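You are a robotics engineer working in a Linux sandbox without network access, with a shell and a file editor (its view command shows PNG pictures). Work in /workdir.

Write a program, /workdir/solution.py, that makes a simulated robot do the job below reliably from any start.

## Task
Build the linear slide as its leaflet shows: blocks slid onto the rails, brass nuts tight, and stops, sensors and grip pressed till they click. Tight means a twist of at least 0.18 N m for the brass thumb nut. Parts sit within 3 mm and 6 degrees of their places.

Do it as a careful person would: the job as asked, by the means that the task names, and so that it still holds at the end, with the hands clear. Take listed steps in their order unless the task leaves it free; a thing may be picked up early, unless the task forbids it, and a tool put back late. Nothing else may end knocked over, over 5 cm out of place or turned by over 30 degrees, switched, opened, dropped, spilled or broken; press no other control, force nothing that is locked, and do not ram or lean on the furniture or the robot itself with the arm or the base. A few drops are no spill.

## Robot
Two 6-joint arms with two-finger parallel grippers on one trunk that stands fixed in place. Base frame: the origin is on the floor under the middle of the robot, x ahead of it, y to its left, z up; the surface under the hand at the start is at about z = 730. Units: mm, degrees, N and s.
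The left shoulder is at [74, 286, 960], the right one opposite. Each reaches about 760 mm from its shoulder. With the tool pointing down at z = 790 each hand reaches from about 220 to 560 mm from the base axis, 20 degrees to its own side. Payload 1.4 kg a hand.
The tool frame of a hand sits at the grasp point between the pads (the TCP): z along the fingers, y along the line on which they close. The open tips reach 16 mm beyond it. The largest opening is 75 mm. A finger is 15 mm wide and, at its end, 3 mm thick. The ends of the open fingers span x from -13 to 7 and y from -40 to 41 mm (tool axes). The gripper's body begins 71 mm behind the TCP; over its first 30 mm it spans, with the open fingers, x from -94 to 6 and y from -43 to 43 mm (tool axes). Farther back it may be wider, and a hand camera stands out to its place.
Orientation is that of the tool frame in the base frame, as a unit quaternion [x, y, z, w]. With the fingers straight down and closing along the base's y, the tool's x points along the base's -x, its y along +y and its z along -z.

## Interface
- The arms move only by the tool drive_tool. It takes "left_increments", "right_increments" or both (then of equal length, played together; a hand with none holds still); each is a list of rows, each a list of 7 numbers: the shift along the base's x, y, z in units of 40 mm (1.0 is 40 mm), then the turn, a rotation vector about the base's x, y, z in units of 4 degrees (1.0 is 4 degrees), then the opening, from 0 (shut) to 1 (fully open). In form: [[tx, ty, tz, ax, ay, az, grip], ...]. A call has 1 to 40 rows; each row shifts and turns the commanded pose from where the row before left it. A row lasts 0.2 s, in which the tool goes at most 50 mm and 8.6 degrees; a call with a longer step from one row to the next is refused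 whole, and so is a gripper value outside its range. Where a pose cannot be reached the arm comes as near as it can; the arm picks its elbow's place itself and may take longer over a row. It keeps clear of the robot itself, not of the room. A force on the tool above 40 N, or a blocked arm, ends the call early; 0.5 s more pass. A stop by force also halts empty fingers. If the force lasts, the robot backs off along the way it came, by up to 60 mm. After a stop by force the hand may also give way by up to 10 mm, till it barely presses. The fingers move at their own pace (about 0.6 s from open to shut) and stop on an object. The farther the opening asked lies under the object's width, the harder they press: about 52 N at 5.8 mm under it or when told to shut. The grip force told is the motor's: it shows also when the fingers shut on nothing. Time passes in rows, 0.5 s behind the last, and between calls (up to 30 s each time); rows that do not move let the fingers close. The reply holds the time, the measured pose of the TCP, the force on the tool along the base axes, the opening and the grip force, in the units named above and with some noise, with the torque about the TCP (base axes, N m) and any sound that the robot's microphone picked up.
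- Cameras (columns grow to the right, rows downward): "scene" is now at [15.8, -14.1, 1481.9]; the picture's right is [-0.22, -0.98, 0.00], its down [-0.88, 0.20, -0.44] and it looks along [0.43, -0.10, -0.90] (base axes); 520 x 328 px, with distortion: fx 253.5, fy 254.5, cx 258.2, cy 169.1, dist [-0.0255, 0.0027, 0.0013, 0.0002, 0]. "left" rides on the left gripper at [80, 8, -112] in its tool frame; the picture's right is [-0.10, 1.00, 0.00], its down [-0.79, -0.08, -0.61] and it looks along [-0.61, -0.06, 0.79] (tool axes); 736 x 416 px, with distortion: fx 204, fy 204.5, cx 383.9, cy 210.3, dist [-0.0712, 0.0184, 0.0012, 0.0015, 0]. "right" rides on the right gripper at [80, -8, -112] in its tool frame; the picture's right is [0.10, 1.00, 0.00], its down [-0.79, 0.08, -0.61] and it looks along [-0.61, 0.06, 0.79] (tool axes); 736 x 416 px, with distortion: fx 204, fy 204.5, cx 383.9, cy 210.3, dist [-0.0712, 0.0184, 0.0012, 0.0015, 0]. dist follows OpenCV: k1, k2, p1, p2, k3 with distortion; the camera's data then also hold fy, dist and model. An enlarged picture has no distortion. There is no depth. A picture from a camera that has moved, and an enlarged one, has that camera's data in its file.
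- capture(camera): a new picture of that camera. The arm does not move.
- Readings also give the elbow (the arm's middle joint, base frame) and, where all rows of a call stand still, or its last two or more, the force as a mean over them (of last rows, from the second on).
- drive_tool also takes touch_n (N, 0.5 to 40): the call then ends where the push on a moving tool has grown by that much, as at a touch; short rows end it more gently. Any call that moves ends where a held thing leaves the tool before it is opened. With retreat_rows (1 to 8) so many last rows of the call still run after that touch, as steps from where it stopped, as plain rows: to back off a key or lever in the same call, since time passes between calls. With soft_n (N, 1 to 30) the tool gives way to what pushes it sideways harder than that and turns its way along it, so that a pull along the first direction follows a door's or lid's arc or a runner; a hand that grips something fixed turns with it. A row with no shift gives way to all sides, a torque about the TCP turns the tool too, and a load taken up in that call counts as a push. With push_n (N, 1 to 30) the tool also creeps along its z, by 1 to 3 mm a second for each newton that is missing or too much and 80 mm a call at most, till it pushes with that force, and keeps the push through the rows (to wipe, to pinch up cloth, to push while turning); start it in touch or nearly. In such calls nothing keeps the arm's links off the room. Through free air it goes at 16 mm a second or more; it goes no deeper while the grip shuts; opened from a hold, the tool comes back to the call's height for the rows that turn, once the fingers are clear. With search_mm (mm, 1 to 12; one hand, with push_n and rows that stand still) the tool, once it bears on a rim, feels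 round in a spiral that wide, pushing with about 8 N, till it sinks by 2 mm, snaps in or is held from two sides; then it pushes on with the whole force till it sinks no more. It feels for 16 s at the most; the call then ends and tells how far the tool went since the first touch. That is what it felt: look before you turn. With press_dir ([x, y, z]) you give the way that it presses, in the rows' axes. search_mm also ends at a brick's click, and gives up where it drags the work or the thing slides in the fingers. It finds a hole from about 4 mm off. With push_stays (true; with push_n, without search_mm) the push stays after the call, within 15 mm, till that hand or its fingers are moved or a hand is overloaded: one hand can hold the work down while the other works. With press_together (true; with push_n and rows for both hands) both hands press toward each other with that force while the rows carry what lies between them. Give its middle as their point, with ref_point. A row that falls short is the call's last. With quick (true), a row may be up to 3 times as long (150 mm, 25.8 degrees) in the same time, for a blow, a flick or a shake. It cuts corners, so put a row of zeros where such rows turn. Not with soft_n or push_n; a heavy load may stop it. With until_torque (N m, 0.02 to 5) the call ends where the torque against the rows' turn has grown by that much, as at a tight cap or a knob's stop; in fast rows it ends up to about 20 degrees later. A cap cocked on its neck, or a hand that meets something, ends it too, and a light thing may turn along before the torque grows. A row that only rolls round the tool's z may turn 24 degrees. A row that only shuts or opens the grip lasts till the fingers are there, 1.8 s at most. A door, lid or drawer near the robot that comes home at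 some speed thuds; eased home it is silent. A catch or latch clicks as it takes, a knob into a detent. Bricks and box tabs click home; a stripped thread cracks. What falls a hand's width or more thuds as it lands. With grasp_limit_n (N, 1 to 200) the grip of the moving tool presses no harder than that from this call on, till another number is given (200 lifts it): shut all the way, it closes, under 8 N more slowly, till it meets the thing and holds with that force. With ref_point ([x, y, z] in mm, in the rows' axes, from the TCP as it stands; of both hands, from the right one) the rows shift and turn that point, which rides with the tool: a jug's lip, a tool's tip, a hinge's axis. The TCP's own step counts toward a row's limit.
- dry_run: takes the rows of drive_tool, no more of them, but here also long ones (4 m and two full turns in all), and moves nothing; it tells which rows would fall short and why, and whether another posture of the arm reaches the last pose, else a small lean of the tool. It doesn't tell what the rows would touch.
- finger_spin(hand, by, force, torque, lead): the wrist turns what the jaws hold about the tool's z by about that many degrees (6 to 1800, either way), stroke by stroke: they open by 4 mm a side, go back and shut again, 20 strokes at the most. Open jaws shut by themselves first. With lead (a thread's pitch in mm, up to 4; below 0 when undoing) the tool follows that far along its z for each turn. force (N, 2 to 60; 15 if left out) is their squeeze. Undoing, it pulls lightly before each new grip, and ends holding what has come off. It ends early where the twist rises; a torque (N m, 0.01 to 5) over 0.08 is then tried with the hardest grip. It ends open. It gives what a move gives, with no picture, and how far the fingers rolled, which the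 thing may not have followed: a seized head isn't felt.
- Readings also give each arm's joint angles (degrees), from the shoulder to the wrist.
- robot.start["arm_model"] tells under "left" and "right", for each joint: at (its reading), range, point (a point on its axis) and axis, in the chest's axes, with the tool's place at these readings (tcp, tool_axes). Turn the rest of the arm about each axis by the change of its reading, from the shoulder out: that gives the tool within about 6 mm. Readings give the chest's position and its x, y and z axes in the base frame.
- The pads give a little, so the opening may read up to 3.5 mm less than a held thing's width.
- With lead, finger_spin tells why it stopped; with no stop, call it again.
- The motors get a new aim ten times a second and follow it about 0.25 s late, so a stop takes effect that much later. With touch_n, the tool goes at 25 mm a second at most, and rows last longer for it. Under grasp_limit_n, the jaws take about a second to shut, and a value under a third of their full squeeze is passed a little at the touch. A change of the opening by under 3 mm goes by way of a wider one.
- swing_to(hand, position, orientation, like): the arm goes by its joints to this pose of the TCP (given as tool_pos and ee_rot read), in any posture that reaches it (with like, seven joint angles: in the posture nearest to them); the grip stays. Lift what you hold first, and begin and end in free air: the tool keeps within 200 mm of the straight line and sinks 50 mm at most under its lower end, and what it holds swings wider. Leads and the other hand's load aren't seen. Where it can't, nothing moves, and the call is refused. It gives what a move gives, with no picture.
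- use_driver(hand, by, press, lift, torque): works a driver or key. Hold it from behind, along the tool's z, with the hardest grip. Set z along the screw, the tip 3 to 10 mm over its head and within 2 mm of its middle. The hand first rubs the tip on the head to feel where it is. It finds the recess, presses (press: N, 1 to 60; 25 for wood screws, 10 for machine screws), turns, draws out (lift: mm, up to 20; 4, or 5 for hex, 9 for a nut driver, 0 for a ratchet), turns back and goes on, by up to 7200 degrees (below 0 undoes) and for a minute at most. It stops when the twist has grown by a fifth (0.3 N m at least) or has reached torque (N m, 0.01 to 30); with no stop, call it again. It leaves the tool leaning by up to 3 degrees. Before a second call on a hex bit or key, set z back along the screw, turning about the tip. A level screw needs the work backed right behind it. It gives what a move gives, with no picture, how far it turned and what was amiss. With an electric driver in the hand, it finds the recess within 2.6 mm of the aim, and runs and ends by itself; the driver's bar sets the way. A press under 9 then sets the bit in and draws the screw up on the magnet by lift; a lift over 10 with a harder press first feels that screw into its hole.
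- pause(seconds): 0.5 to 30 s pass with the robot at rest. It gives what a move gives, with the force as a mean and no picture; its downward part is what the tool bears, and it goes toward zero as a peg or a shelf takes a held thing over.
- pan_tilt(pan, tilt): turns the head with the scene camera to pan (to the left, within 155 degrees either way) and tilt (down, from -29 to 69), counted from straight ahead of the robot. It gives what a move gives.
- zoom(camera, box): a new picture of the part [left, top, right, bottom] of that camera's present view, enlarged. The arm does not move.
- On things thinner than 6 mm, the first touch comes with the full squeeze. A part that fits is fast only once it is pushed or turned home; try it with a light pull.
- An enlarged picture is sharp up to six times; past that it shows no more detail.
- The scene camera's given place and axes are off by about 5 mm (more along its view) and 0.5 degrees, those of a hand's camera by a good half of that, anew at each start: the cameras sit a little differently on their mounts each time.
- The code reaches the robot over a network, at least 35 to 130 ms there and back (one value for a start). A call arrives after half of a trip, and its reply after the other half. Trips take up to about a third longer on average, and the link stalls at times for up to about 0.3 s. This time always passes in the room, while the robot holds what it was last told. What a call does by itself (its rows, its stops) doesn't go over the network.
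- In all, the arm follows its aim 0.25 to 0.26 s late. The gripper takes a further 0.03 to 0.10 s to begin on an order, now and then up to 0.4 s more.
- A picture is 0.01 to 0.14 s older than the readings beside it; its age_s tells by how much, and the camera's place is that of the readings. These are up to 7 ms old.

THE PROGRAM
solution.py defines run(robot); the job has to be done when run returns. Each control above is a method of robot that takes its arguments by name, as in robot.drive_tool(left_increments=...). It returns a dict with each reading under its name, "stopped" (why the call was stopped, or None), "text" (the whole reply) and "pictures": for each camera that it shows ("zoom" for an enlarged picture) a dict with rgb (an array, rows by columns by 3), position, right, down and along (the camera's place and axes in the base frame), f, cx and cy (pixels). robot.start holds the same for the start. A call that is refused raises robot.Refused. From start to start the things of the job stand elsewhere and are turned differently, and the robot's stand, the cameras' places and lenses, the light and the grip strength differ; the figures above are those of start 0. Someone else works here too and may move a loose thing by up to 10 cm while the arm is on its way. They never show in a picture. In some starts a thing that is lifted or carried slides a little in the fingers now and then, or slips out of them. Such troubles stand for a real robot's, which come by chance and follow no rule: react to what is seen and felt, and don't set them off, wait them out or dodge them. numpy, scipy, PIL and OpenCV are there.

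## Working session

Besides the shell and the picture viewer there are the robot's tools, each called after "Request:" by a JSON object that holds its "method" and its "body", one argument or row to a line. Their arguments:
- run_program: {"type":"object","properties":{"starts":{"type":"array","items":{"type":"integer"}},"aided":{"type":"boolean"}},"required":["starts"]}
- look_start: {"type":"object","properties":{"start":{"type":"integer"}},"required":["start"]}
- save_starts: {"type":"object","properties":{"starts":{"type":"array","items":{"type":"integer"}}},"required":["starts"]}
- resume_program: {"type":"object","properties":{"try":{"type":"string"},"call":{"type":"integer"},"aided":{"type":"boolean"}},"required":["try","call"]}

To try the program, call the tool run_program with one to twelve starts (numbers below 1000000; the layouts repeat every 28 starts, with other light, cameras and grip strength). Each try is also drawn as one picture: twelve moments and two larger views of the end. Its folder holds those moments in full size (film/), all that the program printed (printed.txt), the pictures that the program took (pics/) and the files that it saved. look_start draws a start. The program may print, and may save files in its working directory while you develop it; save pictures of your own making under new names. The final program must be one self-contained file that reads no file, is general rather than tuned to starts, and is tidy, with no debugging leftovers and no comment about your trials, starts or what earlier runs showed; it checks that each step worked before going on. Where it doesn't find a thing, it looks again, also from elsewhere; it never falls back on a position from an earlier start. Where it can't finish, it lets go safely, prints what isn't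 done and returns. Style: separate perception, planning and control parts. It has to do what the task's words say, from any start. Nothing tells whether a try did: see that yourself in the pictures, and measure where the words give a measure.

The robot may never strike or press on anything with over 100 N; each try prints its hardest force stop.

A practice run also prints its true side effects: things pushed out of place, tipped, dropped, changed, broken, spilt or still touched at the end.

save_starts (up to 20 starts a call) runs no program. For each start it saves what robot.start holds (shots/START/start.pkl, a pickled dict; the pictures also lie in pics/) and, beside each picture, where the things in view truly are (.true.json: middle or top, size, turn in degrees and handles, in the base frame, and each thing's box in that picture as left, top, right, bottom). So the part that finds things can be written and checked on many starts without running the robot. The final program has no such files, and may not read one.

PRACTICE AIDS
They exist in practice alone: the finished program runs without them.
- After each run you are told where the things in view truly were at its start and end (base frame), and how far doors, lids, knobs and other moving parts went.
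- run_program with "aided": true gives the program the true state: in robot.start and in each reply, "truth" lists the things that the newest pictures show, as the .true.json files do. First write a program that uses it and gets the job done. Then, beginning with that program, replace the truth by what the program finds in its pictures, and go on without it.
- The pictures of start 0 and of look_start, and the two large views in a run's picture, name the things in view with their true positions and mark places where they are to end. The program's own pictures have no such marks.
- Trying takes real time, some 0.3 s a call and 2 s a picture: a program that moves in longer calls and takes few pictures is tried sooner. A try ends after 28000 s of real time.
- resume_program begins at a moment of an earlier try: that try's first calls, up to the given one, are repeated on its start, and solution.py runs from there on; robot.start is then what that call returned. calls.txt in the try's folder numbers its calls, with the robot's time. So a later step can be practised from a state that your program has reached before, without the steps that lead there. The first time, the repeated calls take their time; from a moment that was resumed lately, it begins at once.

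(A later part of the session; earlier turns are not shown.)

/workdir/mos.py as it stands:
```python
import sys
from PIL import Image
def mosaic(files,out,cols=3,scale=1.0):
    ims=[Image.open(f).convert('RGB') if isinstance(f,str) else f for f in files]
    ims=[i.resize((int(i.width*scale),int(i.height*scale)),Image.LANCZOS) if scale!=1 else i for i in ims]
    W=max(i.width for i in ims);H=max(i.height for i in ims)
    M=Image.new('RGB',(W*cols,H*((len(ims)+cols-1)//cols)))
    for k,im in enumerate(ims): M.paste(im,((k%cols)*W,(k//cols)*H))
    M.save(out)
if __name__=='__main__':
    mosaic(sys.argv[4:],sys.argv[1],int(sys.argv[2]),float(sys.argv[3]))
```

Request:
{"method": "run_program", "body": {
  "starts": [0,8],
  "aided": true
}}

```text
start 0: the program ran to its end; ended at 109 s after 104 calls; force stops 0; side effects: none; picture: runs/005_start0/film.png
truly, at the start (base frame, mm): slide bed middle [405.0, -22.0, 742.0], turned -90.0 degrees; slide rail middle [267.0, 9.0, 737.0], turned -92.0 degrees; slide rail middle [206.0, 18.0, 737.0], turned 88.0 degrees; runner block middle [544.0, -361.0, 751.0], turned -56.0 degrees; runner block middle [275.0, -369.0, 751.0], turned -86.0 degrees; runner block middle [516.0, -262.0, 751.0], turned -65.0 degrees; runner block middle [211.0, -414.0, 751.0], turned -8.0 degrees; slide table middle [407.0, 314.0, 748.0], turned 89.0 degrees; white scale bar middle [315.0, 252.0, 737.0], turned 82.0 degrees; brass thumb nut middle [186.0, -352.0, 737.0], turned 160.0 degrees; red end stop middle [205.0, -253.0, 742.0], turned -63.0 degrees; brass thumb nut middle [205.0, -158.0, 737.0], turned 125.0 degrees; red end stop middle [390.0, -335.0, 749.0], turned -37.0 degrees; brass thumb nut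 middle [219.0, -223.0, 737.0], turned 167.0 degrees; red end stop middle [207.0, -311.0, 749.0], turned -73.0 degrees; brass thumb nut middle [449.0, -298.0, 737.0], turned 144.0 degrees
truly, at the end (base frame, mm): slide bed middle [405.0, -22.0, 742.0], turned -90.0 degrees; slide rail middle [267.0, 9.0, 737.0], turned -92.0 degrees; slide rail middle [206.0, 18.0, 737.0], turned 88.0 degrees; runner block middle [544.0, -361.0, 751.0], turned -56.0 degrees; runner block middle [275.0, -369.0, 751.0], turned -86.0 degrees; runner block middle [516.0, -262.0, 751.0], turned -65.0 degrees; runner block middle [211.0, -414.0, 751.0], turned -8.0 degrees; slide table middle [407.0, 314.0, 748.0], turned 89.0 degrees; white scale bar middle [315.0, 252.0, 737.0], turned 82.0 degrees; brass thumb nut middle [186.0, -352.0, 737.0], turned 160.0 degrees; red end stop middle [205.0, -253.0, 742.0], turned -63.0 degrees; brass thumb nut middle [205.0, -158.0, 737.0], turned 125.0 degrees; red end stop middle [390.0, -335.0, 749.0], turned -37.0 degrees; brass thumb nut middle [219.0, -223.0, 737.0], turned 167.0 degrees; red end stop middle [207.0, -311.0, 749.0], turned -73.0 degrees; brass thumb nut middle [449.0, -298.0, 737.0], turned 144.0 degrees
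1, 46.0, 0.0, 80.3, 52.6, 89.3, 5.9]
right [380. -60. 801.] 30 0 err [2.6 3.7 4.9] [ 1.2 -0.6  0.3] F [0.3, -1.1, 0.6] None [36.1, 46.0, 0.0, 80.3, 52.6, 89.3, 6.0]
right [380. -60. 800.] 30 0 err [2.6 3.7 5.7] [ 1.2 -0.6  0.3] F [0.2, -0.2, -0.4] None [36.1, 46.0, 0.0, 80.3, 52.5, 89.3, 6.0]
right [380. -60. 800.] 30 0 err [2.5 3.3 5.6] [ 1.2 -0.6  0.1] F [-0.2, -0.1, 0.1] None [36.1, 46.0, 0.0, 80.3, 52.6, 89.3, 6.0]
right [380. -60. 800.] 30 0 err [2.2 3.2 5.6] [ 1.2 -0.5  0.1] F [-1.6, -2.3, 0.8] None [36.1, 46.0, 0.0, 80.3, 52.6, 89.3, 6.0]
right [380. -60. 800.] 30 0 err [2.2 3.3 5.5] [ 1.2 -0.5  0.1] F [-1.3, -1.2, 0.8] None [36.1, 46.0, 0.0, 80.3, 52.6, 89.3, 6.0]
right [380. -60. 800.] 30 0 err [2.2 3.4 5.5] [ 1.2 -0.5  0.1] F [-1.9, -1.8, -0.2] None [36.1, 46.0, 0.0, 80.3, 52.6, 89.3, 6.0]
right [ 250. -450.  950.] 0 0 err [-1.8  1.8 -5.5] [ 0.1  0.6 -1. ] F [-1.1, 0.2, -1.0] None [-32.5, 2.0, 0.0, 110.8, 67.8, 90.2, -31.6]
left [380.  40. 860.] -30 0 err [-0.6 -3.5  3.5] [-1.3 -0.3  1.2] F [-2.9, 1.9, 0.0] None [38.2, 44.4, 0.0, 69.4, 65.2, 89.1, 9.4]
left [380.  40. 800.] -30 0 err [ 0.6 -3.9  8.2] [-0.9  0.1  0.9] F [1.6, -0.5, 0.2] None [38.2, 48.8, 0.0, 74.6, 56.0, 89.1, 9.1]
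left [380.  40. 800.] 0 0 err [-6.  -2.8 -5.2] [ 0.2  1.4 -1.4] F [2.3, -2.0, 0.2] None [36.1, 48.8, 0.0, 78.3, 54.2, 89.3, 34.7]
left [380.  40. 800.] -90 0 err [ -3.9   2.8 -11.7] [1.  1.9 1.9] F [3.1, -3.5, -1.3] None [43.2, 48.6, 0.0, 80.3, 53.2, 89.3, -44.9]
left [380.  40. 800.] 30 0 err [ -7.1  -3.4 -10.1] [ 0.5  1.8 -1.6] F [2.7, -2.8, -1.2] None [34.4, 45.9, 0.0, 84.8, 51.0, 89.4, 62.7]
left [400. -20. 800.] -40 20 err [ -0.2   5.9 -12. ] [1.7 1.5 1.9] F [3.4, -1.5, -1.1] None [43.0, 45.2, 0.0, 85.8, 31.3, 91.8, 4.5]
left [440. -60. 800.] -40 35 err [ 1.1  2.6 -4.4] [0.3 1.2 1.1] F [1.3, -1.9, -0.9] None [43.5, 45.1, 0.0, 88.8, 12.3, 92.2, 4.1]
left [350. 130. 830.] -60 0 err [-1.3 -7.6 -8.1] [-0.3  0.8  0.8] F [2.7, -1.7, 0.1] None [34.3, 32.0, 0.0, 100.7, 47.8, 89.2, -24.9]
left [300.  40. 830.] 0 0 err [-0.4  1.2 -2. ] [-0.6  0.3 -0.7] F [0.7, 0.3, -0.7] None [42.1, 32.0, 0.0, 99.1, 48.8, 89.3, 41.5]
left [440. 100. 830.] -70 10 err [-2.  -1.6  5.3] [ 0.2 -1.   1. ] F [-5.3, 1.8, 0.2] None [29.5, 39.6, 0.0, 83.6, 48.3, 84.3, -39.2]
left [380.  40. 800.] -30 0 err [-0.5  1.1  4.6] [-1.3 -0.1 -0.9] F [-3.8, 4.0, 0.2] None [37.9, 47.9, 0.0, 77.1, 54.0, 89.0, 7.0]
drive_tool 0.8893900651198167
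capture 0.9602943563461304
zoom 0.689610481262207
1798024720.4587355

start 8: the program ran to its end; ended at 97 s after 104 calls; force stops 0; side effects: none; picture: runs/005_start8/film.png
truly, at the start (base frame, mm): slide bed middle [405.0, -72.0, 742.0], turned -90.0 degrees; slide rail middle [267.0, -35.0, 737.0], turned -96.0 degrees; slide rail middle [202.0, -23.0, 737.0], turned 100.0 degrees; runner block middle [474.0, -295.0, 751.0], turned -102.0 degrees; runner block middle [479.0, -378.0, 751.0], turned 130.0 degrees; runner block middle [401.0, -323.0, 751.0], turned -77.0 degrees; runner block middle [558.0, -368.0, 751.0], turned -19.0 degrees; slide table middle [494.0, 270.0, 748.0], turned -82.0 degrees; white scale bar middle [284.0, 287.0, 737.0], turned 25.0 degrees; brass thumb nut middle [189.0, -293.0, 737.0], turned 55.0 degrees; red end stop middle [267.0, -186.0, 749.0], turned -89.0 degrees; brass thumb nut middle [234.0, -410.0, 737.0], turned 75.0 degrees; red end stop middle [631.0, -352.0, 749.0], turned 36.0 degrees; brass thumb nut middle [402.0, -400.0, 737.0], turned 61.0 degrees; red end stop middle [223.0, -348.0, 749.0], turned 70.0 degrees; brass thumb nut middle [223.0, -184.0, 737.0], turned -102.0 degrees
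truly, at the end (base frame, mm): slide bed middle [405.0, -72.0, 742.0], turned -90.0 degrees; slide rail middle [267.0, -35.0, 737.0], turned -96.0 degrees; slide rail middle [202.0, -23.0, 737.0], turned 100.0 degrees; runner block middle [474.0, -295.0, 751.0], turned -102.0 degrees; runner block middle [479.0, -378.0, 751.0], turned 130.0 degrees; runner block middle [401.0, -323.0, 751.0], turned -77.0 degrees; runner block middle [558.0, -368.0, 751.0], turned -19.0 degrees; slide table middle [494.0, 270.0, 748.0], turned -82.0 degrees; white scale bar middle [284.0, 287.0, 737.0], turned 25.0 degrees; brass thumb nut middle [189.0, -293.0, 737.0], turned 55.0 degrees; red end stop middle [267.0, -186.0, 749.0], turned -89.0 degrees; brass thumb nut middle [234.0, -410.0, 737.0], turned 75.0 degrees; red end stop middle [631.0, -352.0, 749.0], turned 36.0 degrees; brass thumb nut middle [402.0, -400.0, 737.0], turned 61.0 degrees; red end stop middle [223.0, -348.0, 749.0], turned 70.0 degrees; brass thumb nut middle [223.0, -184.0, 737.0], turned -102.0 degrees
one [36.2, 45.8, 0.0, 80.8, 52.3, 89.5, 6.1]
right [380. -60. 801.] 30 0 err [1.4 3.1 3.9] [ 1.1 -0.6  0.1] F [-1.2, -1.3, 0.4] None [36.2, 45.8, 0.0, 80.8, 52.2, 89.5, 6.1]
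right [380. -60. 800.] 30 0 err [1.5 3.2 4.8] [ 1.1 -0.6  0.1] F [-1.7, -1.3, 1.1] None [36.2, 45.8, 0.0, 80.8, 52.2, 89.5, 6.1]
right [380. -60. 800.] 30 0 err [1.5 2.6 4.8] [ 1.1 -0.5  0. ] F [-2.6, -2.1, 0.4] None [36.2, 45.8, 0.0, 80.8, 52.3, 89.4, 6.1]
right [380. -60. 800.] 30 0 err [2.  2.4 4.9] [ 1.1 -0.6  0. ] F [-1.6, -0.2, 0.8] None [36.1, 45.8, 0.0, 80.8, 52.2, 89.4, 6.1]
right [380. -60. 800.] 30 0 err [1.4 2.7 4.8] [ 1.1 -0.5  0.1] F [-3.0, -1.9, -0.7] None [36.2, 45.9, 0.0, 80.8, 52.3, 89.4, 6.1]
right [380. -60. 800.] 30 0 err [2.1 2.3 4.7] [ 1.2 -0.6  0. ] F [-0.8, -0.3, 0.1] None [36.1, 45.9, 0.0, 80.8, 52.2, 89.4, 6.1]
right [ 250. -450.  950.] 0 0 err [-3.4  2.8 -5.8] [-0.3  0.3 -0.3] F [-1.4, 1.5, -2.3] None [-32.3, 1.2, 0.0, 111.6, 67.4, 90.5, -31.9]
left [380.  40. 860.] -30 0 err [ 0.4 -0.3  4.1] [-0.9 -0.7  1. ] F [-3.7, 3.7, -0.5] None [38.0, 44.1, 0.0, 69.9, 65.1, 89.7, 9.0]
left [380.  40. 800.] -30 0 err [0.3 0.4 7.8] [-0.3  0.1  0.9] F [0.1, 0.0, 0.3] None [38.0, 48.6, 0.0, 75.3, 56.0, 89.7, 8.9]
left [380.  40. 800.] 0 0 err [-3.7  0.  -3.6] [ 0.5  1.1 -1.3] F [1.8, -1.0, -0.2] None [35.8, 48.5, 0.0, 78.3, 54.3, 89.7, 34.5]
left [380.  40. 800.] -90 0 err [-0.4  3.6 -6.9] [1.  1.5 1.6] F [2.1, -2.2, -0.5] None [43.0, 48.1, 0.0, 79.8, 53.7, 89.8, -45.4]
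left [380.  40. 800.] 30 0 err [ -4.8  -0.3 -10.4] [ 0.8  1.6 -1.3] F [3.2, -2.3, -1.2] None [33.9, 46.0, 0.0, 84.7, 51.1, 89.7, 62.6]
left [400. -20. 800.] -40 20 err [ -0.5   5.7 -12.4] [1.3 1.2 1.6] F [3.6, -2.4, -1.5] None [43.0, 45.0, 0.0, 86.5, 30.5, 91.7, 4.3]
left [440. -60. 800.] -40 35 err [-0.3  4.1 -4.9] [0.3 1.6 0.8] F [2.8, -2.0, 0.5] None [43.4, 44.9, 0.0, 89.1, 12.4, 91.6, 3.9]
left [350. 130. 830.] -60 0 err [ 2.1 -4.  -6.2] [-0.5  0.5  0.7] F [2.0, -1.1, -0.1] None [33.7, 31.7, 0.0, 100.7, 47.9, 89.3, -25.6]
left [300.  40. 830.] 0 0 err [1.  1.2 1.4] [-0.9  0.1 -0.5] F [-1.1, 1.6, -0.4] None [42.0, 31.4, 0.0, 99.1, 48.9, 89.3, 41.5]
left [440. 100. 830.] -70 10 err [-3.6  2.8  5.1] [ 0.6 -0.3  1.2] F [-3.9, 2.3, 0.0] None [29.1, 39.6, 0.0, 83.6, 49.2, 84.2, -39.4]
left [380.  40. 800.] -30 0 err [0.5 0.6 5.3] [-1.4 -0.3 -0.6] F [-4.0, 3.9, 0.1] None [37.9, 47.9, 0.0, 77.0, 54.0, 89.2, 7.2]
drive_tool 0.8570569020051223
capture 0.9475195789337159
zoom 0.7612314224243164
1798024716.7647545
```

```bash
cd /workdir; ls runs/005_start0; cut -c1-200 runs/005_start0/printed.txt; head -1 runs/005_start8/printed.txt; tail -4 runs/005_start8/printed.txt
```

```text
calls.txt
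film
film.png
log.pkl
pics
printed.txt
solution.py
/workdir/runs/005_start0 2 1798024624.7357748
left [ 200.  520. 1000.] 30 0 err [-1.7 -2.7 -1.2] [0.6 0.5 0.6] F [-0.8, -3.8, -1.7] None [-53.2, 5.5, 0.0, 94.6, 79.8, 90.8, -22.6]
right [380. -60. 860.] 30 0 err [0.1 2.4 3.7] [ 1.2 -0.4 -1.3] F [-3.1, -1.9, -0.3] None [36.1, 41.4, 0.0, 74.7, 63.0, 89.3, 7.3]
right [380. -60. 800.] 30 0 err [-0.3  2.7  9.5] [ 0.6  0.3 -1.2] F [-0.5, 0.3, 1.0] None [36.1, 46.0, 0.0, 79.5, 54.3, 89.3, 7.3]
right [380. -60. 800.] 0 0 err [-2.4  1.6 -1.4] [0.2 1.1 1.5] F [3.1, 1.5, 0.4] None [33.6, 46.0, 0.0, 82.5, 52.3, 89.3, 32.1]
right [380. -60. 800.] 90 0 err [ -4.1  -3.6 -10.1] [-1.   1.9 -1.7] F [3.8, 2.8, -1.3] None [41.2, 45.5, 0.0, 85.6, 51.0, 89.4, -47.1]
right [380. -60. 800.] -30 0 err [-6.6  0.9 -9.6] [-0.7  2.3  1.6] F [3.2, 3.0, -0.6] None [31.7, 44.0, 0.0, 88.3, 50.0, 89.4, 60.1]
right [400.   0. 800.] 40 20 err [ -1.   -6.3 -12.6] [-1.9  1.6 -2.2] F [2.8, 2.2, -1.6] None [41.1, 42.6, 0.0, 90.8, 29.1, 91.3, 2.9]
right [440.  40. 800.] 40 35 err [ 1.1 -5.5 -5.6] [-1.1  1.5 -1.5] F [1.8, 2.1, -0.8] None [41.6, 42.7, 0.0, 93.3, 10.8, 91.6, 2.6]
right [ 350. -150.  830.] 60 0 err [-0.5  6.3 -6.7] [ 0.5  0.7 -0.9] F [1.6, 1.9, -1.0] None [31.5, 29.6, 0.0, 104.1, 46.6, 89.1, -27.6]
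right [300. -60. 830.] 0 0 err [ 1.3 -0.1 -0.5] [0.7 0.5 0.9] F [1.0, -0.2, -0.2] None [39.7, 29.8, 0.0, 102.3, 47.8, 89.1, 38.9]
right [ 440. -120.  830.] 70 10 err [0.7 1.2 6.7] [-0.3 -1.4 -1.4] F [-2.3, -0.9, 1.2] None [27.1, 37.7, 0.0, 86.4, 47.3, 84.3, -41.1]
right [380. -60. 800.] 30 0 err [1.  0.2 5.5] [ 1.4 -0.4  0.9] F [-4.1, -3.2, 0.8] None [35.9, 45.3, 0.0, 81.5, 52.0, 89.1, 5.0]
dict_keys(['stopped', 'text', 'taken', 'truth', 'pictures']) taken
1.86 times; it has an f, cx and cy of its own (416, 736, 3)
2.70 times; it has an f, cx and cy of its own (416, 736, 3)
right [381. -60. 800.] 30 0 err [0.5 0.5 6.1] [ 1.3 -0.5  0.4] F [-3.8, -2.4, 1.1] None [35.9, 45.4, 0.0, 81.3, 52.1, 89.2, 5.5]
right [382. -60. 800.] 30 0 err [0.  0.9 6. ] [ 1.3 -0.5  0.4] F [-3.7, -2.5, 0.6] None [35.9, 45.6, 0.0, 81.0, 52.2, 89.2, 5.5]
right [383. -60. 800.] 30 0 err [-0.2  1.1  5.3] [ 1.3 -0.5  0.3] F [-3.6, -2.1, 0.0] None [35.8, 45.7, 0.0, 80.8, 52.3, 89.2, 5.5]
right [384. -60. 800.] 30 0 err [-0.3  1.5  6.3] [ 1.3 -0.6  0.3] F [-4.0, -3.0, 0.3] None [35.8, 45.8, 0.0, 80.5, 52.5, 89.2, 5.5]
right [383. -60. 800.] 30 0 err [0.8 1.6 6.3] [ 1.3 -0.6  0.3] F [-2.8, -2.5, 0.1] None [35.8, 45.8, 0.0, 80.4, 52.5, 89.2, 5.5]
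right [382. -60. 800.] 30 0 err [1.8 2.  6.3] [ 1.3 -0.6  0.3] F [-2.1, -1.9, 0.9] None [35.8, 45.8, 0.0, 80.4, 52.5, 89.2, 5.5]
right [381. -60. 800.] 30 0 err [2.8 2.3 6.3] [ 1.3 -0.6  0.4] F [-1.9, -1.5, 0.3] None [35.9, 45.8, 0.0, 80.4, 52.5, 89.2, 5.5]
right [380. -60. 800.] 30 0 err [3.9 2.5 6.3] [ 1.4 -0.7  0.4] F [-0.6, -0.4, 0.5] None [35.9, 45.9, 0.0, 80.3, 52.5, 89.2, 5.5]
right [380. -59. 800.] 30 0 err [3.6 1.5 6.2] [ 1.3 -0.6  0.4] F [-0.5, -1.9, 0.8] None [35.9, 45.9, 0.0, 80.3, 52.5, 89.2, 5.6]
right [380. -58. 800.] 30 0 err [3.5 0.7 6.2] [ 1.3 -0.6  0.3] F [-1.6, -2.3, -0.1] None [36.0, 45.9, 0.0, 80.3, 52.5, 89.2, 5.7]
right [380. -57. 800.] 30 0 err [ 3.2 -0.1  6.3] [ 1.3 -0.6  0.3] F [-3.3, -1.7, -0.5] None [36.0, 45.9, 0.0, 80.3, 52.5, 89.2, 5.8]
right [380. -56. 800.] 30 0 err [2.2 0.2 6.1] [ 1.3 -0.6  0.3] F [-3.3, -1.3, 0.6] None [36.2, 45.9, 0.0, 80.3, 52.5, 89.2, 6.0]
right [380. -57. 800.] 30 0 err [2.3 1.2 6.1] [ 1.3 -0.6  0.3] F [-2.3, -3.1, -0.2] None [36.2, 45.9, 0.0, 80.3, 52.5, 89.2, 6.0]
right [380. -58. 800.] 30 0 err [2.4 2.2 6.1] [ 1.3 -0.6  0.3] F [-2.4, -2.2, 0.0] None [36.2, 45.9, 0.0, 80.3, 52.5, 89.2, 6.0]
right [380. -59. 800.] 30 0 err [2.8 3.1 6.1] [ 1.3 -0.6  0.3] F [-0.3, -1.1, 0.1] None [36.2, 45.9, 0.0, 80.3, 52.5, 89.3, 5.9]
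right [380. -60. 800.] 30 0 err [2.8 3.9 6. ] [ 1.3 -0.6  0.3] F [-0.5, 0.5, 0.7] None [36.1, 45.9, 0.0, 80.3, 52.5, 89.3, 5.9]
right [380. -60. 801.] 30 0 err [2.8 3.8 5. ] [ 1.3 -0.6  0.3] F [-0.2, -0.2, 0.3] None [36.1, 45.9, 0.0, 80.3, 52.5, 89.3, 5.9]
right [380. -60. 802.] 30 0 err [2.7 3.7 4. ] [ 1.3 -0.6  0.3] F [-1.1, -0.1, -0.2] None [36.1, 45.9, 0.0, 80.3, 52.5, 89.3, 5.9]
right [380. -60. 803.] 30 0 err [2.6 3.6 3.1] [ 1.3 -0.5  0.3] F [-0.5, -0.1, 1.4] None [36.1, 45.9, 0.0, 80.3, 52.6, 89.3, 5.9]
right [380. -60. 804.] 30 0 err [2.6 3.7 2.1] [ 1.3 -0.5  0.3] F [-0.6, -0.9, 0.7] None [36.1, 45.9, 0.0, 80.3, 52.6, 89.3, 5.9]
right [380. -60. 803.] 30 0 err [2.6 3.7 3. ] [ 1.2 -0.6  0.3] F [-0.3, 0.2, -1.0] None [36.1, 45.9, 0.0, 80.3, 52.6, 89.3, 5.9]
right [380. -60. 802.] 30 0 err [2.6 3.7 3.9] [ 1.2 -0.6  0.3] F [-0.2, -0.3, 0.5] None [36.1, 46.0, 0.0, 80.3, 52.6, 89.3, 5.9]
right [380. -60. 801.] 30 0 err [2.6 3.7 4.9] [ 1.2 -0.6  0.3] F [0.3, -1.1, 0.6] None [36.1, 46.0, 0.0, 80.3, 52.6, 89.3, 6.0]
right [380. -60. 800.] 30 0 err [2.6 3.7 5.7] [ 1.2 -0.6  0.3] F [0.2, -0.2, -0.4] None [36.1, 46.0, 0.0, 80.3, 52.5, 89.3, 6.0]
right [380. -60. 800.] 30 0 err [2.5 3.3 5.6] [ 1.2 -0.6  0.1] F [-0.2, -0.1, 0.1] None [36.1, 46.0, 0.0, 80.3, 52.6, 89.3, 6.0]
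right [380. -60. 800.] 30 0 err [2.2 3.2 5.6] [ 1.2 -0.5  0.1] F [-1.6, -2.3, 0.8] None [36.1, 46.0, 0.0, 80.3, 52.6, 89.3, 6.0]
right [380. -60. 800.] 30 0 err [2.2 3.3 5.5] [ 1.2 -0.5  0.1] F [-1.3, -1.2, 0.8] None [36.1, 46.0, 0.0, 80.3, 52.6, 89.3, 6.0]
right [380. -60. 800.] 30 0 err [2.2 3.4 5.5] [ 1.2 -0.5  0.1] F [-1.9, -1.8, -0.2] None [36.1, 46.0, 0.0, 80.3, 52.6, 89.3, 6.0]
right [ 250. -450.  950.] 0 0 err [-1.8  1.8 -5.5] [ 0.1  0.6 -1. ] F [-1.1, 0.2, -1.0] None [-32.5, 2.0, 0.0, 110.8, 67.8, 90.2, -31.6]
left [380.  40. 860.] -30 0 err [-0.6 -3.5  3.5] [-1.3 -0.3  1.2] F [-2.9, 1.9, 0.0] None [38.2, 44.4, 0.0, 69.4, 65.2, 89.1, 9.4]
left [380.  40. 800.] -30 0 err [ 0.6 -3.9  8.2] [-0.9  0.1  0.9] F [1.6, -0.5, 0.2] None [38.2, 48.8, 0.0, 74.6, 56.0, 89.1, 9.1]
left [380.  40. 800.] 0 0 err [-6.  -2.8 -5.2] [ 0.2  1.4 -1.4] F [2.3, -2.0, 0.2] None [36.1, 48.8, 0.0, 78.3, 54.2, 89.3, 34.7]
left [380.  40. 800.] -90 0 err [ -3.9   2.8 -11.7] [1.  1.9 1.9] F [3.1, -3.5, -1.3] None [43.2, 48.6, 0.0, 80.3, 53.2, 89.3, -44.9]
left [380.  40. 800.] 30 0 err [ -7.1  -3.4 -10.1] [ 0.5  1.8 -1.6] F [2.7, -2.8, -1.2] None [34.4, 45.9, 0.0, 84.8, 51.0, 89.4, 62.7]
left [400. -20. 800.] -40 20 err [ -0.2   5.9 -12. ] [1.7 1.5 1.9] F [3.4, -1.5, -1.1] None [43.0, 45.2, 0.0, 85.8, 31.3, 91.8, 4.5]
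left [440. -60. 800.] -40 35 err [ 1.1  2.6 -4.4] [0.3 1.2 1.1] F [1.3, -1.9, -0.9] None [43.5, 45.1, 0.0, 88.8, 12.3, 92.2, 4.1]
left [350. 130. 830.] -60 0 err [-1.3 -7.6 -8.1] [-0.3  0.8  0.8] F [2.7, -1.7, 0.1] None [34.3, 32.0, 0.0, 100.7, 47.8, 89.2, -24.9]
left [300.  40. 830.] 0 0 err [-0.4  1.2 -2. ] [-0.6  0.3 -0.7] F [0.7, 0.3, -0.7] None [42.1, 32.0, 0.0, 99.1, 48.8, 89.3, 41.5]
left [440. 100. 830.] -70 10 err [-2.  -1.6  5.3] [ 0.2 -1.   1. ] F [-5.3, 1.8, 0.2] None [29.5, 39.6, 0.0, 83.6, 48.3, 84.3, -39.2]
left [380.  40. 800.] -30 0 err [-0.5  1.1  4.6] [-1.3 -0.1 -0.9] F [-3.8, 4.0, 0.2] None [37.9, 47.9, 0.0, 77.1, 54.0, 89.0, 7.0]
drive_tool 0.8893900651198167
capture 0.9602943563461304
zoom 0.689610481262207
1798024720.4587355
/workdir/runs/005_start8 2 1798024623.1379037
drive_tool 0.8570569020051223
capture 0.9475195789337159
zoom 0.7612314224243164
1798024716.7647545
```

```bash
cd /workdir; ls runs/005_start0/pics/*.png | sed -n '4,16p' | tr '\n' ' '; f=$(ls runs/005_start0/pics/*_right.png | sed -n '2p;3p;5p;8p;38p;40p'); python3 mos.py tmp/m.png 2 1 $f $(ls runs/005_start0/pics/*zoom.png)
```

```text
runs/005_start0/pics/004_right.png runs/005_start0/pics/006_right.png runs/005_start0/pics/008_right.png runs/005_start0/pics/011_right.png runs/005_start0/pics/013_right.png runs/005_start0/pics/016_right.png runs/005_start0/pics/018_right.png runs/005_start0/pics/020_right.png runs/005_start0/pics/023_right.png runs/005_start0/pics/025_right.png runs/005_start0/pics/028_right.png runs/005_start0/pics/029_zoom.png runs/005_start0/pics/030_zoom.png 
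```

View /workdir/tmp/m.png

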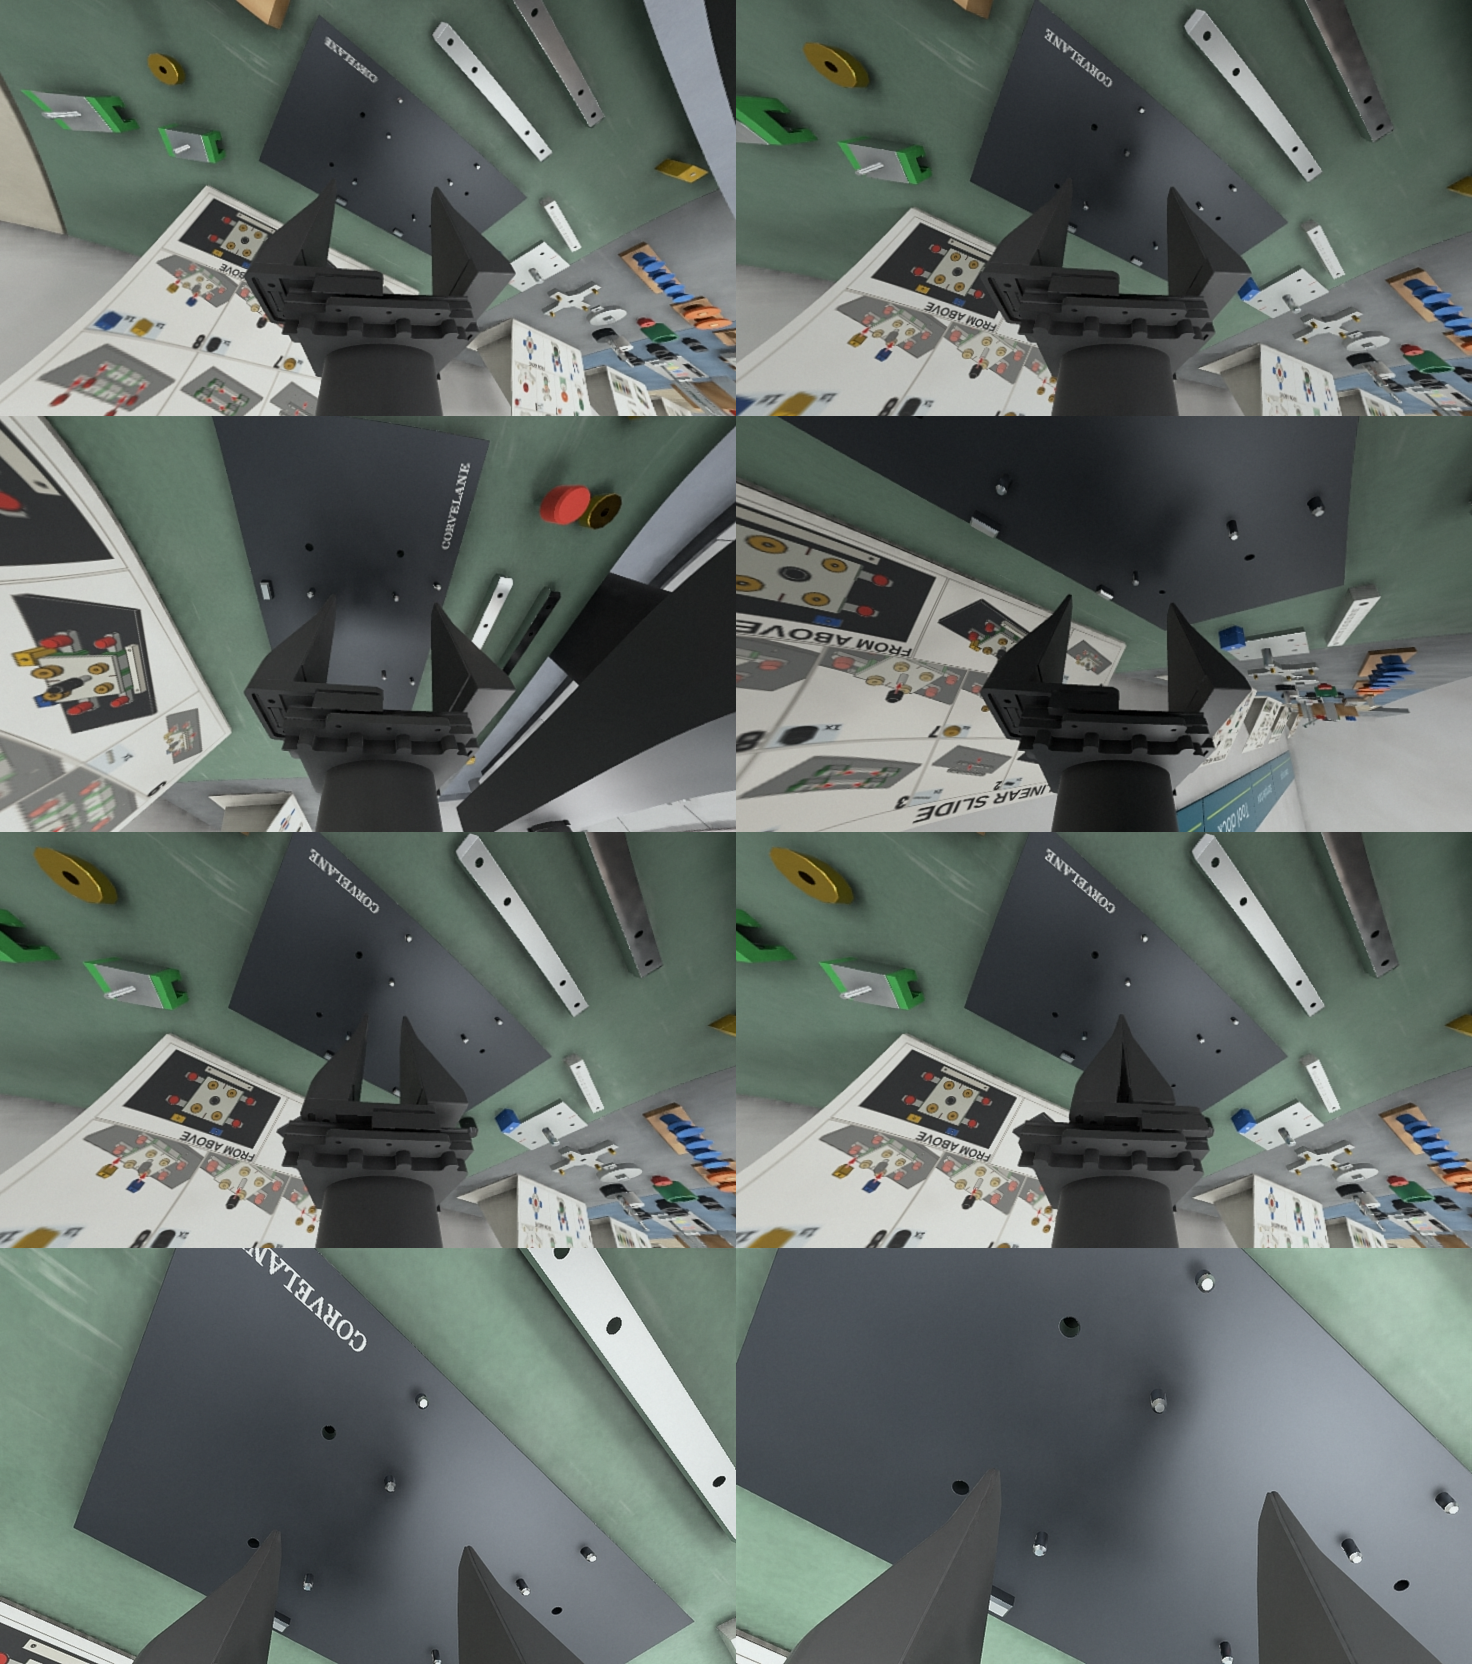

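```bash
cd /workdir; cat > a1.py <<'EOF'
import pickle,numpy as np
from scipy.spatial.transform import Rotation as Rot
np.set_printoptions(precision=2,suppress=True,linewidth=170)
# bring the arm model to zero readings for several starts
for s in (0,3,6):
  st=pickle.load(open(f'shots/{s}/start.pkl','rb'))
  for h in ('left','right'):
    m=st['arm_model'][h]
    idx=[0,1,3,4,5,6]
    at=np.array(m['at'])[idx];P=np.array(m['point'])[idx];A=np.array(m['axis'])[idx]
    q=np.array([0,0,90,90,90,0.])
    T=np.eye(4); out=[]
    for i in range(6):
        out.append(np.r_[T[:3,:3]@P[i]+T[:3,3],T[:3,:3]@A[i]])
        R=Rot.from_rotvec(A[i]/np.linalg.norm(A[i])*np.radians(q[i]-at[i])).as_matrix()
        D=np.eye(4);D[:3,:3]=R;D[:3,3]=P[i]-R@P[i];T=T@D
    if s==0: print(np.array(out))
    print(h,T[:3,:3]@np.array(m['tcp'])+T[:3,3],(T[:3,:3]@np.array(m['tool_axes']).T).ravel()*100,(T[:3,:3]@np.array(m['tool_axes'])).ravel()*100)
EOF
python3 a1.py
```

```text
[[ 60.   300.   -40.9    0.     0.    -1.  ]
 [ 80.01 299.98   0.    -0.     1.     0.  ]
 [ 79.96 299.96 264.    -0.     1.    -0.  ]
 [324.99 299.98 324.    -0.     1.    -0.  ]
 [364.45 300.01 250.01   1.     0.    -0.  ]
 [324.97 299.98 214.69   0.     0.     1.  ]]
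left [280.95 300.01  83.7 ] [-100.     -0.     -0.01   -0.    100.     -0.01    0.01   -0.   -100.  ] [ -99.99   -0.     -0.93   -0.    100.     -0.01    0.93   -0.01 -100.  ]
[[  60.   -300.    -40.9     0.      0.      1.  ]
 [  80.03 -299.97    0.     -0.      1.      0.  ]
 [  80.05 -300.01  263.99   -0.      1.      0.  ]
 [ 325.   -299.96  323.91   -0.      1.      0.  ]
 [ 364.48 -300.    249.95   -1.     -0.      0.  ]
 [ 325.01 -299.98  214.61   -0.      0.     -1.  ]]
right [ 281.   -300.02   83.68] [-100.      0.01   -0.01    0.    100.      0.      0.     -0.   -100.  ] [-100.      0.01   -1.24    0.01  100.      0.      1.23    0.01 -100.  ]
left [280.98 300.06  83.64] [-100.     -0.     -0.01   -0.    100.     -0.      0.01   -0.   -100.  ] [-100.     -0.     -0.06   -0.    100.     -0.      0.06   -0.   -100.  ]
right [ 281.04 -300.04   83.69] [-100.     -0.01    0.     -0.01  100.      0.01   -0.      0.   -100.  ] [-99.98  -0.02  -1.72  -0.02 100.    -0.01   1.72  -0.01 -99.99]
left [281.07 299.91  83.63] [-100.      0.01    0.01    0.01  100.     -0.     -0.     -0.01 -100.  ] [-99.99   0.03  -1.87   0.03 100.     0.     1.88   0.01 -99.99]
right [ 281.04 -299.98   83.73] [-100.     -0.      0.     -0.    100.     -0.      0.01   -0.01 -100.  ] [-99.99  -0.01  -1.3   -0.01 100.    -0.     1.31   0.   -99.99]
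```

```bash
cd /workdir; mkdir -p src; cat > src/p0_head.py <<'EOF'
"""Builds the linear slide of the leaflet with two soft arms.

Parts of this file: geometry and kinematics, part models, perception, planning, control, and the job.
Lengths are in mm. Poses are 4x4 matrices. Angles are in radians unless a name says otherwise.
"""
import itertools
import math

import cv2
import numpy as np

cv2.setNumThreads(1)

DEG = math.pi / 180
HANDS = ("left", "right")
MAT_Z = 730.0
UP = np.array([0.0, 0.0, 1.0])


# ---------------------------------------------------------------------------------------------------
# Geometry and kinematics
# ---------------------------------------------------------------------------------------------------

def norm(v):
    return float(np.linalg.norm(v))


def unit(v):
    v = np.asarray(v, float)
    return v / (np.linalg.norm(v, axis=-1, keepdims=True) + 1e-12)


def wrap(angle, period=2 * math.pi):
    return (angle + period / 2) % period - period / 2


def rot(vector):
    return cv2.Rodrigues(np.asarray(vector, float).reshape(3, 1))[0]


def rotvec(R):
    return cv2.Rodrigues(np.ascontiguousarray(R[:3, :3]))[0].ravel()


def rot_x(a):
    c, s = math.cos(a), math.sin(a)
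    return np.array([[1, 0, 0], [0, c, -s], [0, s, c]])


def rot_y(a):
    c, s = math.cos(a), math.sin(a)
    return np.array([[c, 0, s], [0, 1, 0], [-s, 0, c]])


def rot_z(a):
    c, s = math.cos(a), math.sin(a)
    return np.array([[c, -s, 0], [s, c, 0], [0, 0, 1]])


def pose(p=(0, 0, 0), R=None):
    T = np.eye(4)
    T[:3, 3] = p
    if R is not None:
        T[:3, :3] = R
    return T


def flat_pose(x, y, z=0.0, yaw=0.0):
    return pose((x, y, z), rot_z(yaw))


def inv(T):
    return pose(-T[:3, :3].T @ T[:3, 3], T[:3, :3].T)


def apply(T, points):
    return np.asarray(points, float) @ T[:3, :3].T + T[:3, 3]


def shifted(T, by):
    return pose(T[:3, 3] + np.asarray(by, float), T[:3, :3])


def raised(T, by):
    return shifted(T, UP * by)


def turned(T, vector, about):
    """T turned by a rotation vector about a point."""
    R = rot(vector)
    return pose(about + R @ (T[:3, 3] - about), R @ T[:3, :3])


def nudged(T, twist):
    """T shifted by twist[:3] and turned about its own origin by twist[3:], both along the outer axes."""
    return pose(T[:3, 3] + twist[:3], rot(twist[3:]) @ T[:3, :3])


def twist_between(A, B):
    """The twist that nudges A into B."""
    return np.r_[B[:3, 3] - A[:3, 3], rotvec(B[:3, :3] @ A[:3, :3].T)]


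def yaw_of(T):
    return math.atan2(T[1, 0], T[0, 0])


def tilt_of(T):
    return math.acos(np.clip(T[2, 2], -1, 1))


def quat_matrix(q):
    x, y, z, w = unit(q)
    return np.array([[1 - 2 * (y * y + z * z), 2 * (x * y - z * w), 2 * (x * z + y * w)],
                     [2 * (x * y + z * w), 1 - 2 * (x * x + z * z), 2 * (y * z - x * w)],
                     [2 * (x * z - y * w), 2 * (y * z + x * w), 1 - 2 * (x * x + y * y)]])


TOOL_DOWN = np.diag([-1.0, 1.0, -1.0])


def tool_rotation(heading, lean=0.0, roll=0.0):
    """Fingers down, facing the heading, with their tips swung ahead by lean and sideways by roll."""
    return rot_z(heading) @ rot_x(roll) @ rot_y(-lean) @ TOOL_DOWN


def heading_of(T):
    return math.atan2(-T[0, 1], T[1, 1])


class Kinematics:
    """One arm. Its joints: swing, shoulder, elbow, wrist pitch, wrist yaw and roll."""

    SHOULDER, UPPER, FORE, WRIST = 20.0, 264.0, (245.0, 60.0), 74.0
    TCP = np.array([-44.0, 0.0, -166.3])

    def __init__(self, hand):
        side = 1 if hand == "left" else -1
        self.base = np.array([60.0, 300.0 * side, 960.0])
        self.sign = np.array([-side, 1, 1, 1, side, side])
        ends = np.array([self.from_readings([-148, -88, 0, 2, -88, 2, -118]),
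                         self.from_readings([173, 118, 0, 175, 88, 178, 118])])
        self.low, self.high = ends.min(0), ends.max(0)

    def from_readings(self, degrees):
        return (np.delete(np.asarray(degrees, float), 2) - [0, 0, 90, 90, 90, 0]) * self.sign * DEG

    def chain(self, q):
        """The tool's pose, and a point and the direction of each joint's axis."""
        R0 = rot_z(q[0])
        shoulder = self.base + R0[:, 0] * self.SHOULDER
        elbow = shoulder + R0 @ rot_y(q[1])[:, 2] * self.UPPER
        wrist = elbow + R0 @ rot_y(q[1] + q[2]) @ [self.FORE[0], 0, self.FORE[1]]
        R3 = R0 @ rot_y(q[1] + q[2] + q[3])
        centre = wrist - R3[:, 2] * self.WRIST
        R5 = R3 @ rot_x(q[4]) @ rot_z(q[5])
        points = np.array([self.base, shoulder, elbow, wrist, centre, centre])
        axes = np.array([UP, R0[:, 1], R0[:, 1], R0[:, 1], R3[:, 0], R5[:, 2]])
        return pose(centre + R5 @ self.TCP, R5 @ TOOL_DOWN), points, axes

    def forward(self, q):
        return self.chain(q)[0]

    def jacobian(self, q):
        T, points, axes = self.chain(q)
        return np.vstack([np.cross(axes, T[:3, 3] - points).T, axes.T])

    def inverse(self, T, spare=0.0, margin=0.0):
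        """Elbow-up joints for a pose; None if under spare mm of stretch or margin of a joint's range is left."""
        R5 = T[:3, :3] @ TOOL_DOWN
        centre = T[:3, 3] - R5 @ self.TCP - self.base
        swing = math.atan2(centre[1], centre[0])
        M = rot_z(-swing) @ R5
        yaw = math.asin(np.clip(-M[1, 2], -1, 1))
        pitch, roll = math.atan2(M[0, 2], M[2, 2]), math.atan2(M[1, 0], M[1, 1])
        r = math.hypot(centre[0], centre[1]) - self.SHOULDER + self.WRIST * math.sin(pitch)
        z = centre[2] + self.WRIST * math.cos(pitch)
        span, fore = math.hypot(r, z), math.hypot(*self.FORE)
        if not 60 < span < self.UPPER + fore - spare:
            return None
        bend = math.acos((span ** 2 - self.UPPER ** 2 - fore ** 2) / (2 * self.UPPER * fore))
        shoulder = math.atan2(r, z) - math.atan2(fore * math.sin(bend), self.UPPER + fore * math.cos(bend))
        elbow = bend - math.atan2(*self.FORE)
        q = np.array([swing, shoulder, elbow, pitch - shoulder - elbow, yaw, roll])
        if np.any(q < self.low + margin) or np.any(q > self.high - margin):
            return None
        return q
EOF
cat > a1.py <<'EOF'
import pickle,sys
exec(open('src/p0_head.py').read())
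np.set_printoptions(precision=2,suppress=True,linewidth=170)
s,L=pickle.load(open('runs/005_start0/log.pkl','rb'))
K={h:Kinematics(h) for h in HANDS}
cmd={h:pose(s[h+'_tool_pos'],quat_matrix(s[h+'_ee_rot'])) for h in HANDS}
qp={h:K[h].from_readings(s[h+'_joint angles']) for h in HANDS}
i=0
for n,k,r,t in L:
    if n!='drive_tool':continue
    i+=1
    h='left' if 'left_increments' in k else 'right'
    for row in k[h+'_increments']: cmd[h]=nudged(cmd[h],np.r_[np.array(row[:3])*40,np.array(row[3:6])*4*DEG])
    q=K[h].from_readings(r[h+'_joint angles']); T=pose(r[h+'_tool_pos'],quat_matrix(r[h+'_ee_rot']))
    qc=K[h].inverse(cmd[h])
    J=K[h].jacobian(q); tau=J.T@np.r_[np.array(r[h+'_contact_force'])/1000,r[h+'_ft_torque']]
    if i<20 or i>42: print(h[0],'fk',twist_between(K[h].forward(q),T)[:3].round(1),'dq',((q-qp[h])/DEG).round(0),'lag',(qc-q)/DEG,'tau',tau)
    qp[h]=q
EOF
python3 a1.py
```

```text
l fk [-0.1  0.1  0. ] dq [ 98. -12.  12.   0.   1. -66.] lag [ 0.45  0.78 -1.18  0.5  -0.8  -1.05] tau [-0.3   0.21  1.09  0.72 -0.28  0.18]
r fk [ 0.5 -0.1  0.4] dq [ 33.  44. -40.  -4.   0.  -5.] lag [ 0.09  0.87 -0.6   0.63 -0.7   1.11] tau [ 0.1   0.43  1.1   0.83  0.06 -0.03]
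r fk [-0.1  0.  -0.1] dq [ 0.  5.  5. -9.  0.  0.] lag [ 0.09  0.77  0.97 -1.54 -0.7   1.11] tau [ 0.18 -0.32 -0.09  0.13  0.09 -0.06]
r fk [-0.2 -0.   0.2] dq [ -2.   0.   3.  -2.   0. -25.] lag [-0.2  -0.87  0.97 -0.9  -0.7  -1.3 ] tau [-0.23 -0.69 -1.24 -0.78 -0.06 -0.02]
r fk [-0.3  0.1  0.1] dq [ 8. -1.  3. -1. -0. 79.] lag [ 0.39 -2.06  0.92 -0.96 -0.6   1.31] tau [-0.06 -0.23 -1.35 -1.09 -0.05  0.11]
r fk [-0.4  0.2 -0.2] dq [ -10.   -2.    3.   -1.    0. -107.] lag [-0.37 -2.29  1.33 -1.34 -0.6  -1.23] tau [ 0.24 -0.45 -1.38 -0.99  0.13 -0.11]
r fk [0.2 0.2 0.2] dq [  9.  -1.   2. -21.  -2.  57.] lag [ 0.37 -2.25  1.11 -1.35  0.8   1.51] tau [-0.14  0.12 -0.86 -0.77 -0.07 -0.05]
r fk [ 0.1 -0.3  0.1] dq [  1.   0.   2. -18.  -0.   0.] lag [ 0.46 -1.1   1.3  -1.99  0.42  0.91] tau [ 0.18  0.01 -0.67 -0.47  0.09 -0.06]
r fk [-0.1 -0.3  0. ] dq [-10. -13.  11.  36.   2.  30.] lag [-0.41 -1.59  0.78  0.51 -0.9   1.31] tau [ 0.26 -0.1  -0.77 -0.69  0.19 -0.02]
r fk [-0.5 -0.2  0.1] dq [  8.   0.  -2.   1.   0. -66.] lag [ 0.5  -0.36  0.33  0.13 -0.9  -1.3 ] tau [-0.27 -0.01 -0.18 -0.15 -0.12  0.03]
r fk [-0.   0.1  0.1] dq [-13.   8. -16.  -1.   5.  80.] lag [-0.4   1.26 -0.58  0.61  1.14  1.77] tau [ 0.02 -0.2   0.51  0.58 -0.04 -0.12]
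r fk [-0.  -0.1 -0.4] dq [  9.   8.  -5.   5.  -5. -46.] lag [ 0.29  1.47 -1.03  0.76 -0.9  -1.19] tau [-0.02  0.45  1.56  1.23 -0.02  0.05]
r fk [ 0.1 -0.2  0.1] dq [ 0.  0. -0.  0. -0. -0.] lag [ 0.21  1.55 -1.15  0.8  -0.8  -0.61] tau [0.17 0.25 1.29 1.11 0.12 0.03]
r fk [-0.1 -0.3  0.3] dq [ 0.  0. -0.  0.  0.  0.] lag [ 0.14  1.53 -1.17  0.85 -0.8  -0.54] tau [0.13 0.41 1.35 1.05 0.12 0.05]
r fk [-0.1  0.2 -0.5] dq [-0.  0. -0.  0.  0.  0.] lag [ 0.16  1.6  -1.3   0.9  -0.8  -0.46] tau [ 0.18  0.61  1.38  0.97  0.11 -0.01]
r fk [0.3 0.2 0. ] dq [ 0.  0. -0.  0.  0.  0.] lag [ 0.09  1.68 -1.33  0.85 -0.8  -0.39] tau [ 0.03  0.63  1.61  1.2  -0.    0.05]
r fk [-0.1 -0.1 -0.3] dq [ 0.  0. -0.  0.  0.  0.] lag [ 0.16  1.5  -0.9   0.7  -0.8  -0.46] tau [-0.12  0.5   1.2   0.87 -0.06  0.04]
r fk [-0.1  0.3 -0.3] dq [0. 0. 0. 0. 0. 0.] lag [ 0.24  1.33 -0.57  0.55 -0.8  -0.54] tau [-0.07  0.07  0.75  0.69 -0.03  0.06]
r fk [ 0.3  0.1 -0.3] dq [0. 0. 0. 0. 0. 0.] lag [ 0.21  1.15 -0.25  0.4  -0.8  -0.61] tau [0.01 0.23 0.73 0.57 0.03 0.04]
l fk [ 0.2  0.4 -0.3] dq [ 0.  4.  5. -9.  0. -0.] lag [-0.02  0.67  0.9  -0.97  0.9  -0.88] tau [ 0.29 -0.25 -0.48 -0.3   0.07  0.02]
l fk [-0.2 -0.2 -0.1] dq [ 2.  0.  4. -2.  0. 26.] lag [ 0.56 -1.24  0.72 -0.79  0.7   0.84] tau [-0.04 -0.56 -1.05 -0.7  -0.04  0.07]
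l fk [-0.  -0.1  0.2] dq [ -7.  -0.   2.  -1.   0. -80.] lag [-0.33 -2.33  1.09 -0.86  0.7  -1.57] tau [-0.26 -0.28 -1.35 -1.15 -0.16 -0.08]
l fk [ 0.   0.3 -0.4] dq [  9.  -3.   4.  -2.   0. 108.] lag [ 0.79 -2.02  0.94 -0.61  0.6   0.91] tau [-0.21 -0.09 -1.02 -0.85 -0.11  0.12]
l fk [ 0.1  0.3 -0.3] dq [ -9.  -1.   1. -20.   2. -58.] lag [-0.38 -2.17  1.31 -1.41 -0.65 -1.33] tau [ 0.6  -0.08 -0.94 -0.78  0.25 -0.01]
l fk [-0.  -0.2 -0. ] dq [ -0.  -0.   3. -19.   0.  -0.] lag [-0.39 -0.91  1.05 -1.28  0.03 -0.91] tau [-0.23  0.08 -0.51 -0.42 -0.11  0.08]
l fk [-0.2 -0.2  0.3] dq [  9. -13.  12.  36.  -3. -29.] lag [ 0.6  -1.95  0.95  0.49  0.8  -1.4 ] tau [ 0.05 -0.5  -1.2  -0.79 -0.02 -0.  ]
l fk [-0.2 -0.1 -0.1] dq [-8.  0. -2.  1.  0. 66.] lag [-0.37 -0.02 -0.55  0.67  0.7   0.97] tau [ 0.21  0.17  0.   -0.12  0.1  -0.05]
l fk [-0.2 -0.4  0.5] dq [ 13.   8. -16.  -1.  -5. -81.] lag [ 0.48  1.31 -1.12  0.72 -0.84 -1.34] tau [-0.39  0.6   1.75  1.34 -0.14  0.18]
l fk [-0.1  0.4 -0.1] dq [-8.  8. -6.  6.  5. 46.] lag [-0.32  1.57 -1.6   1.03  1.    1.22] tau [ 0.24  0.71  1.72  1.26  0.14 -0.12]
```

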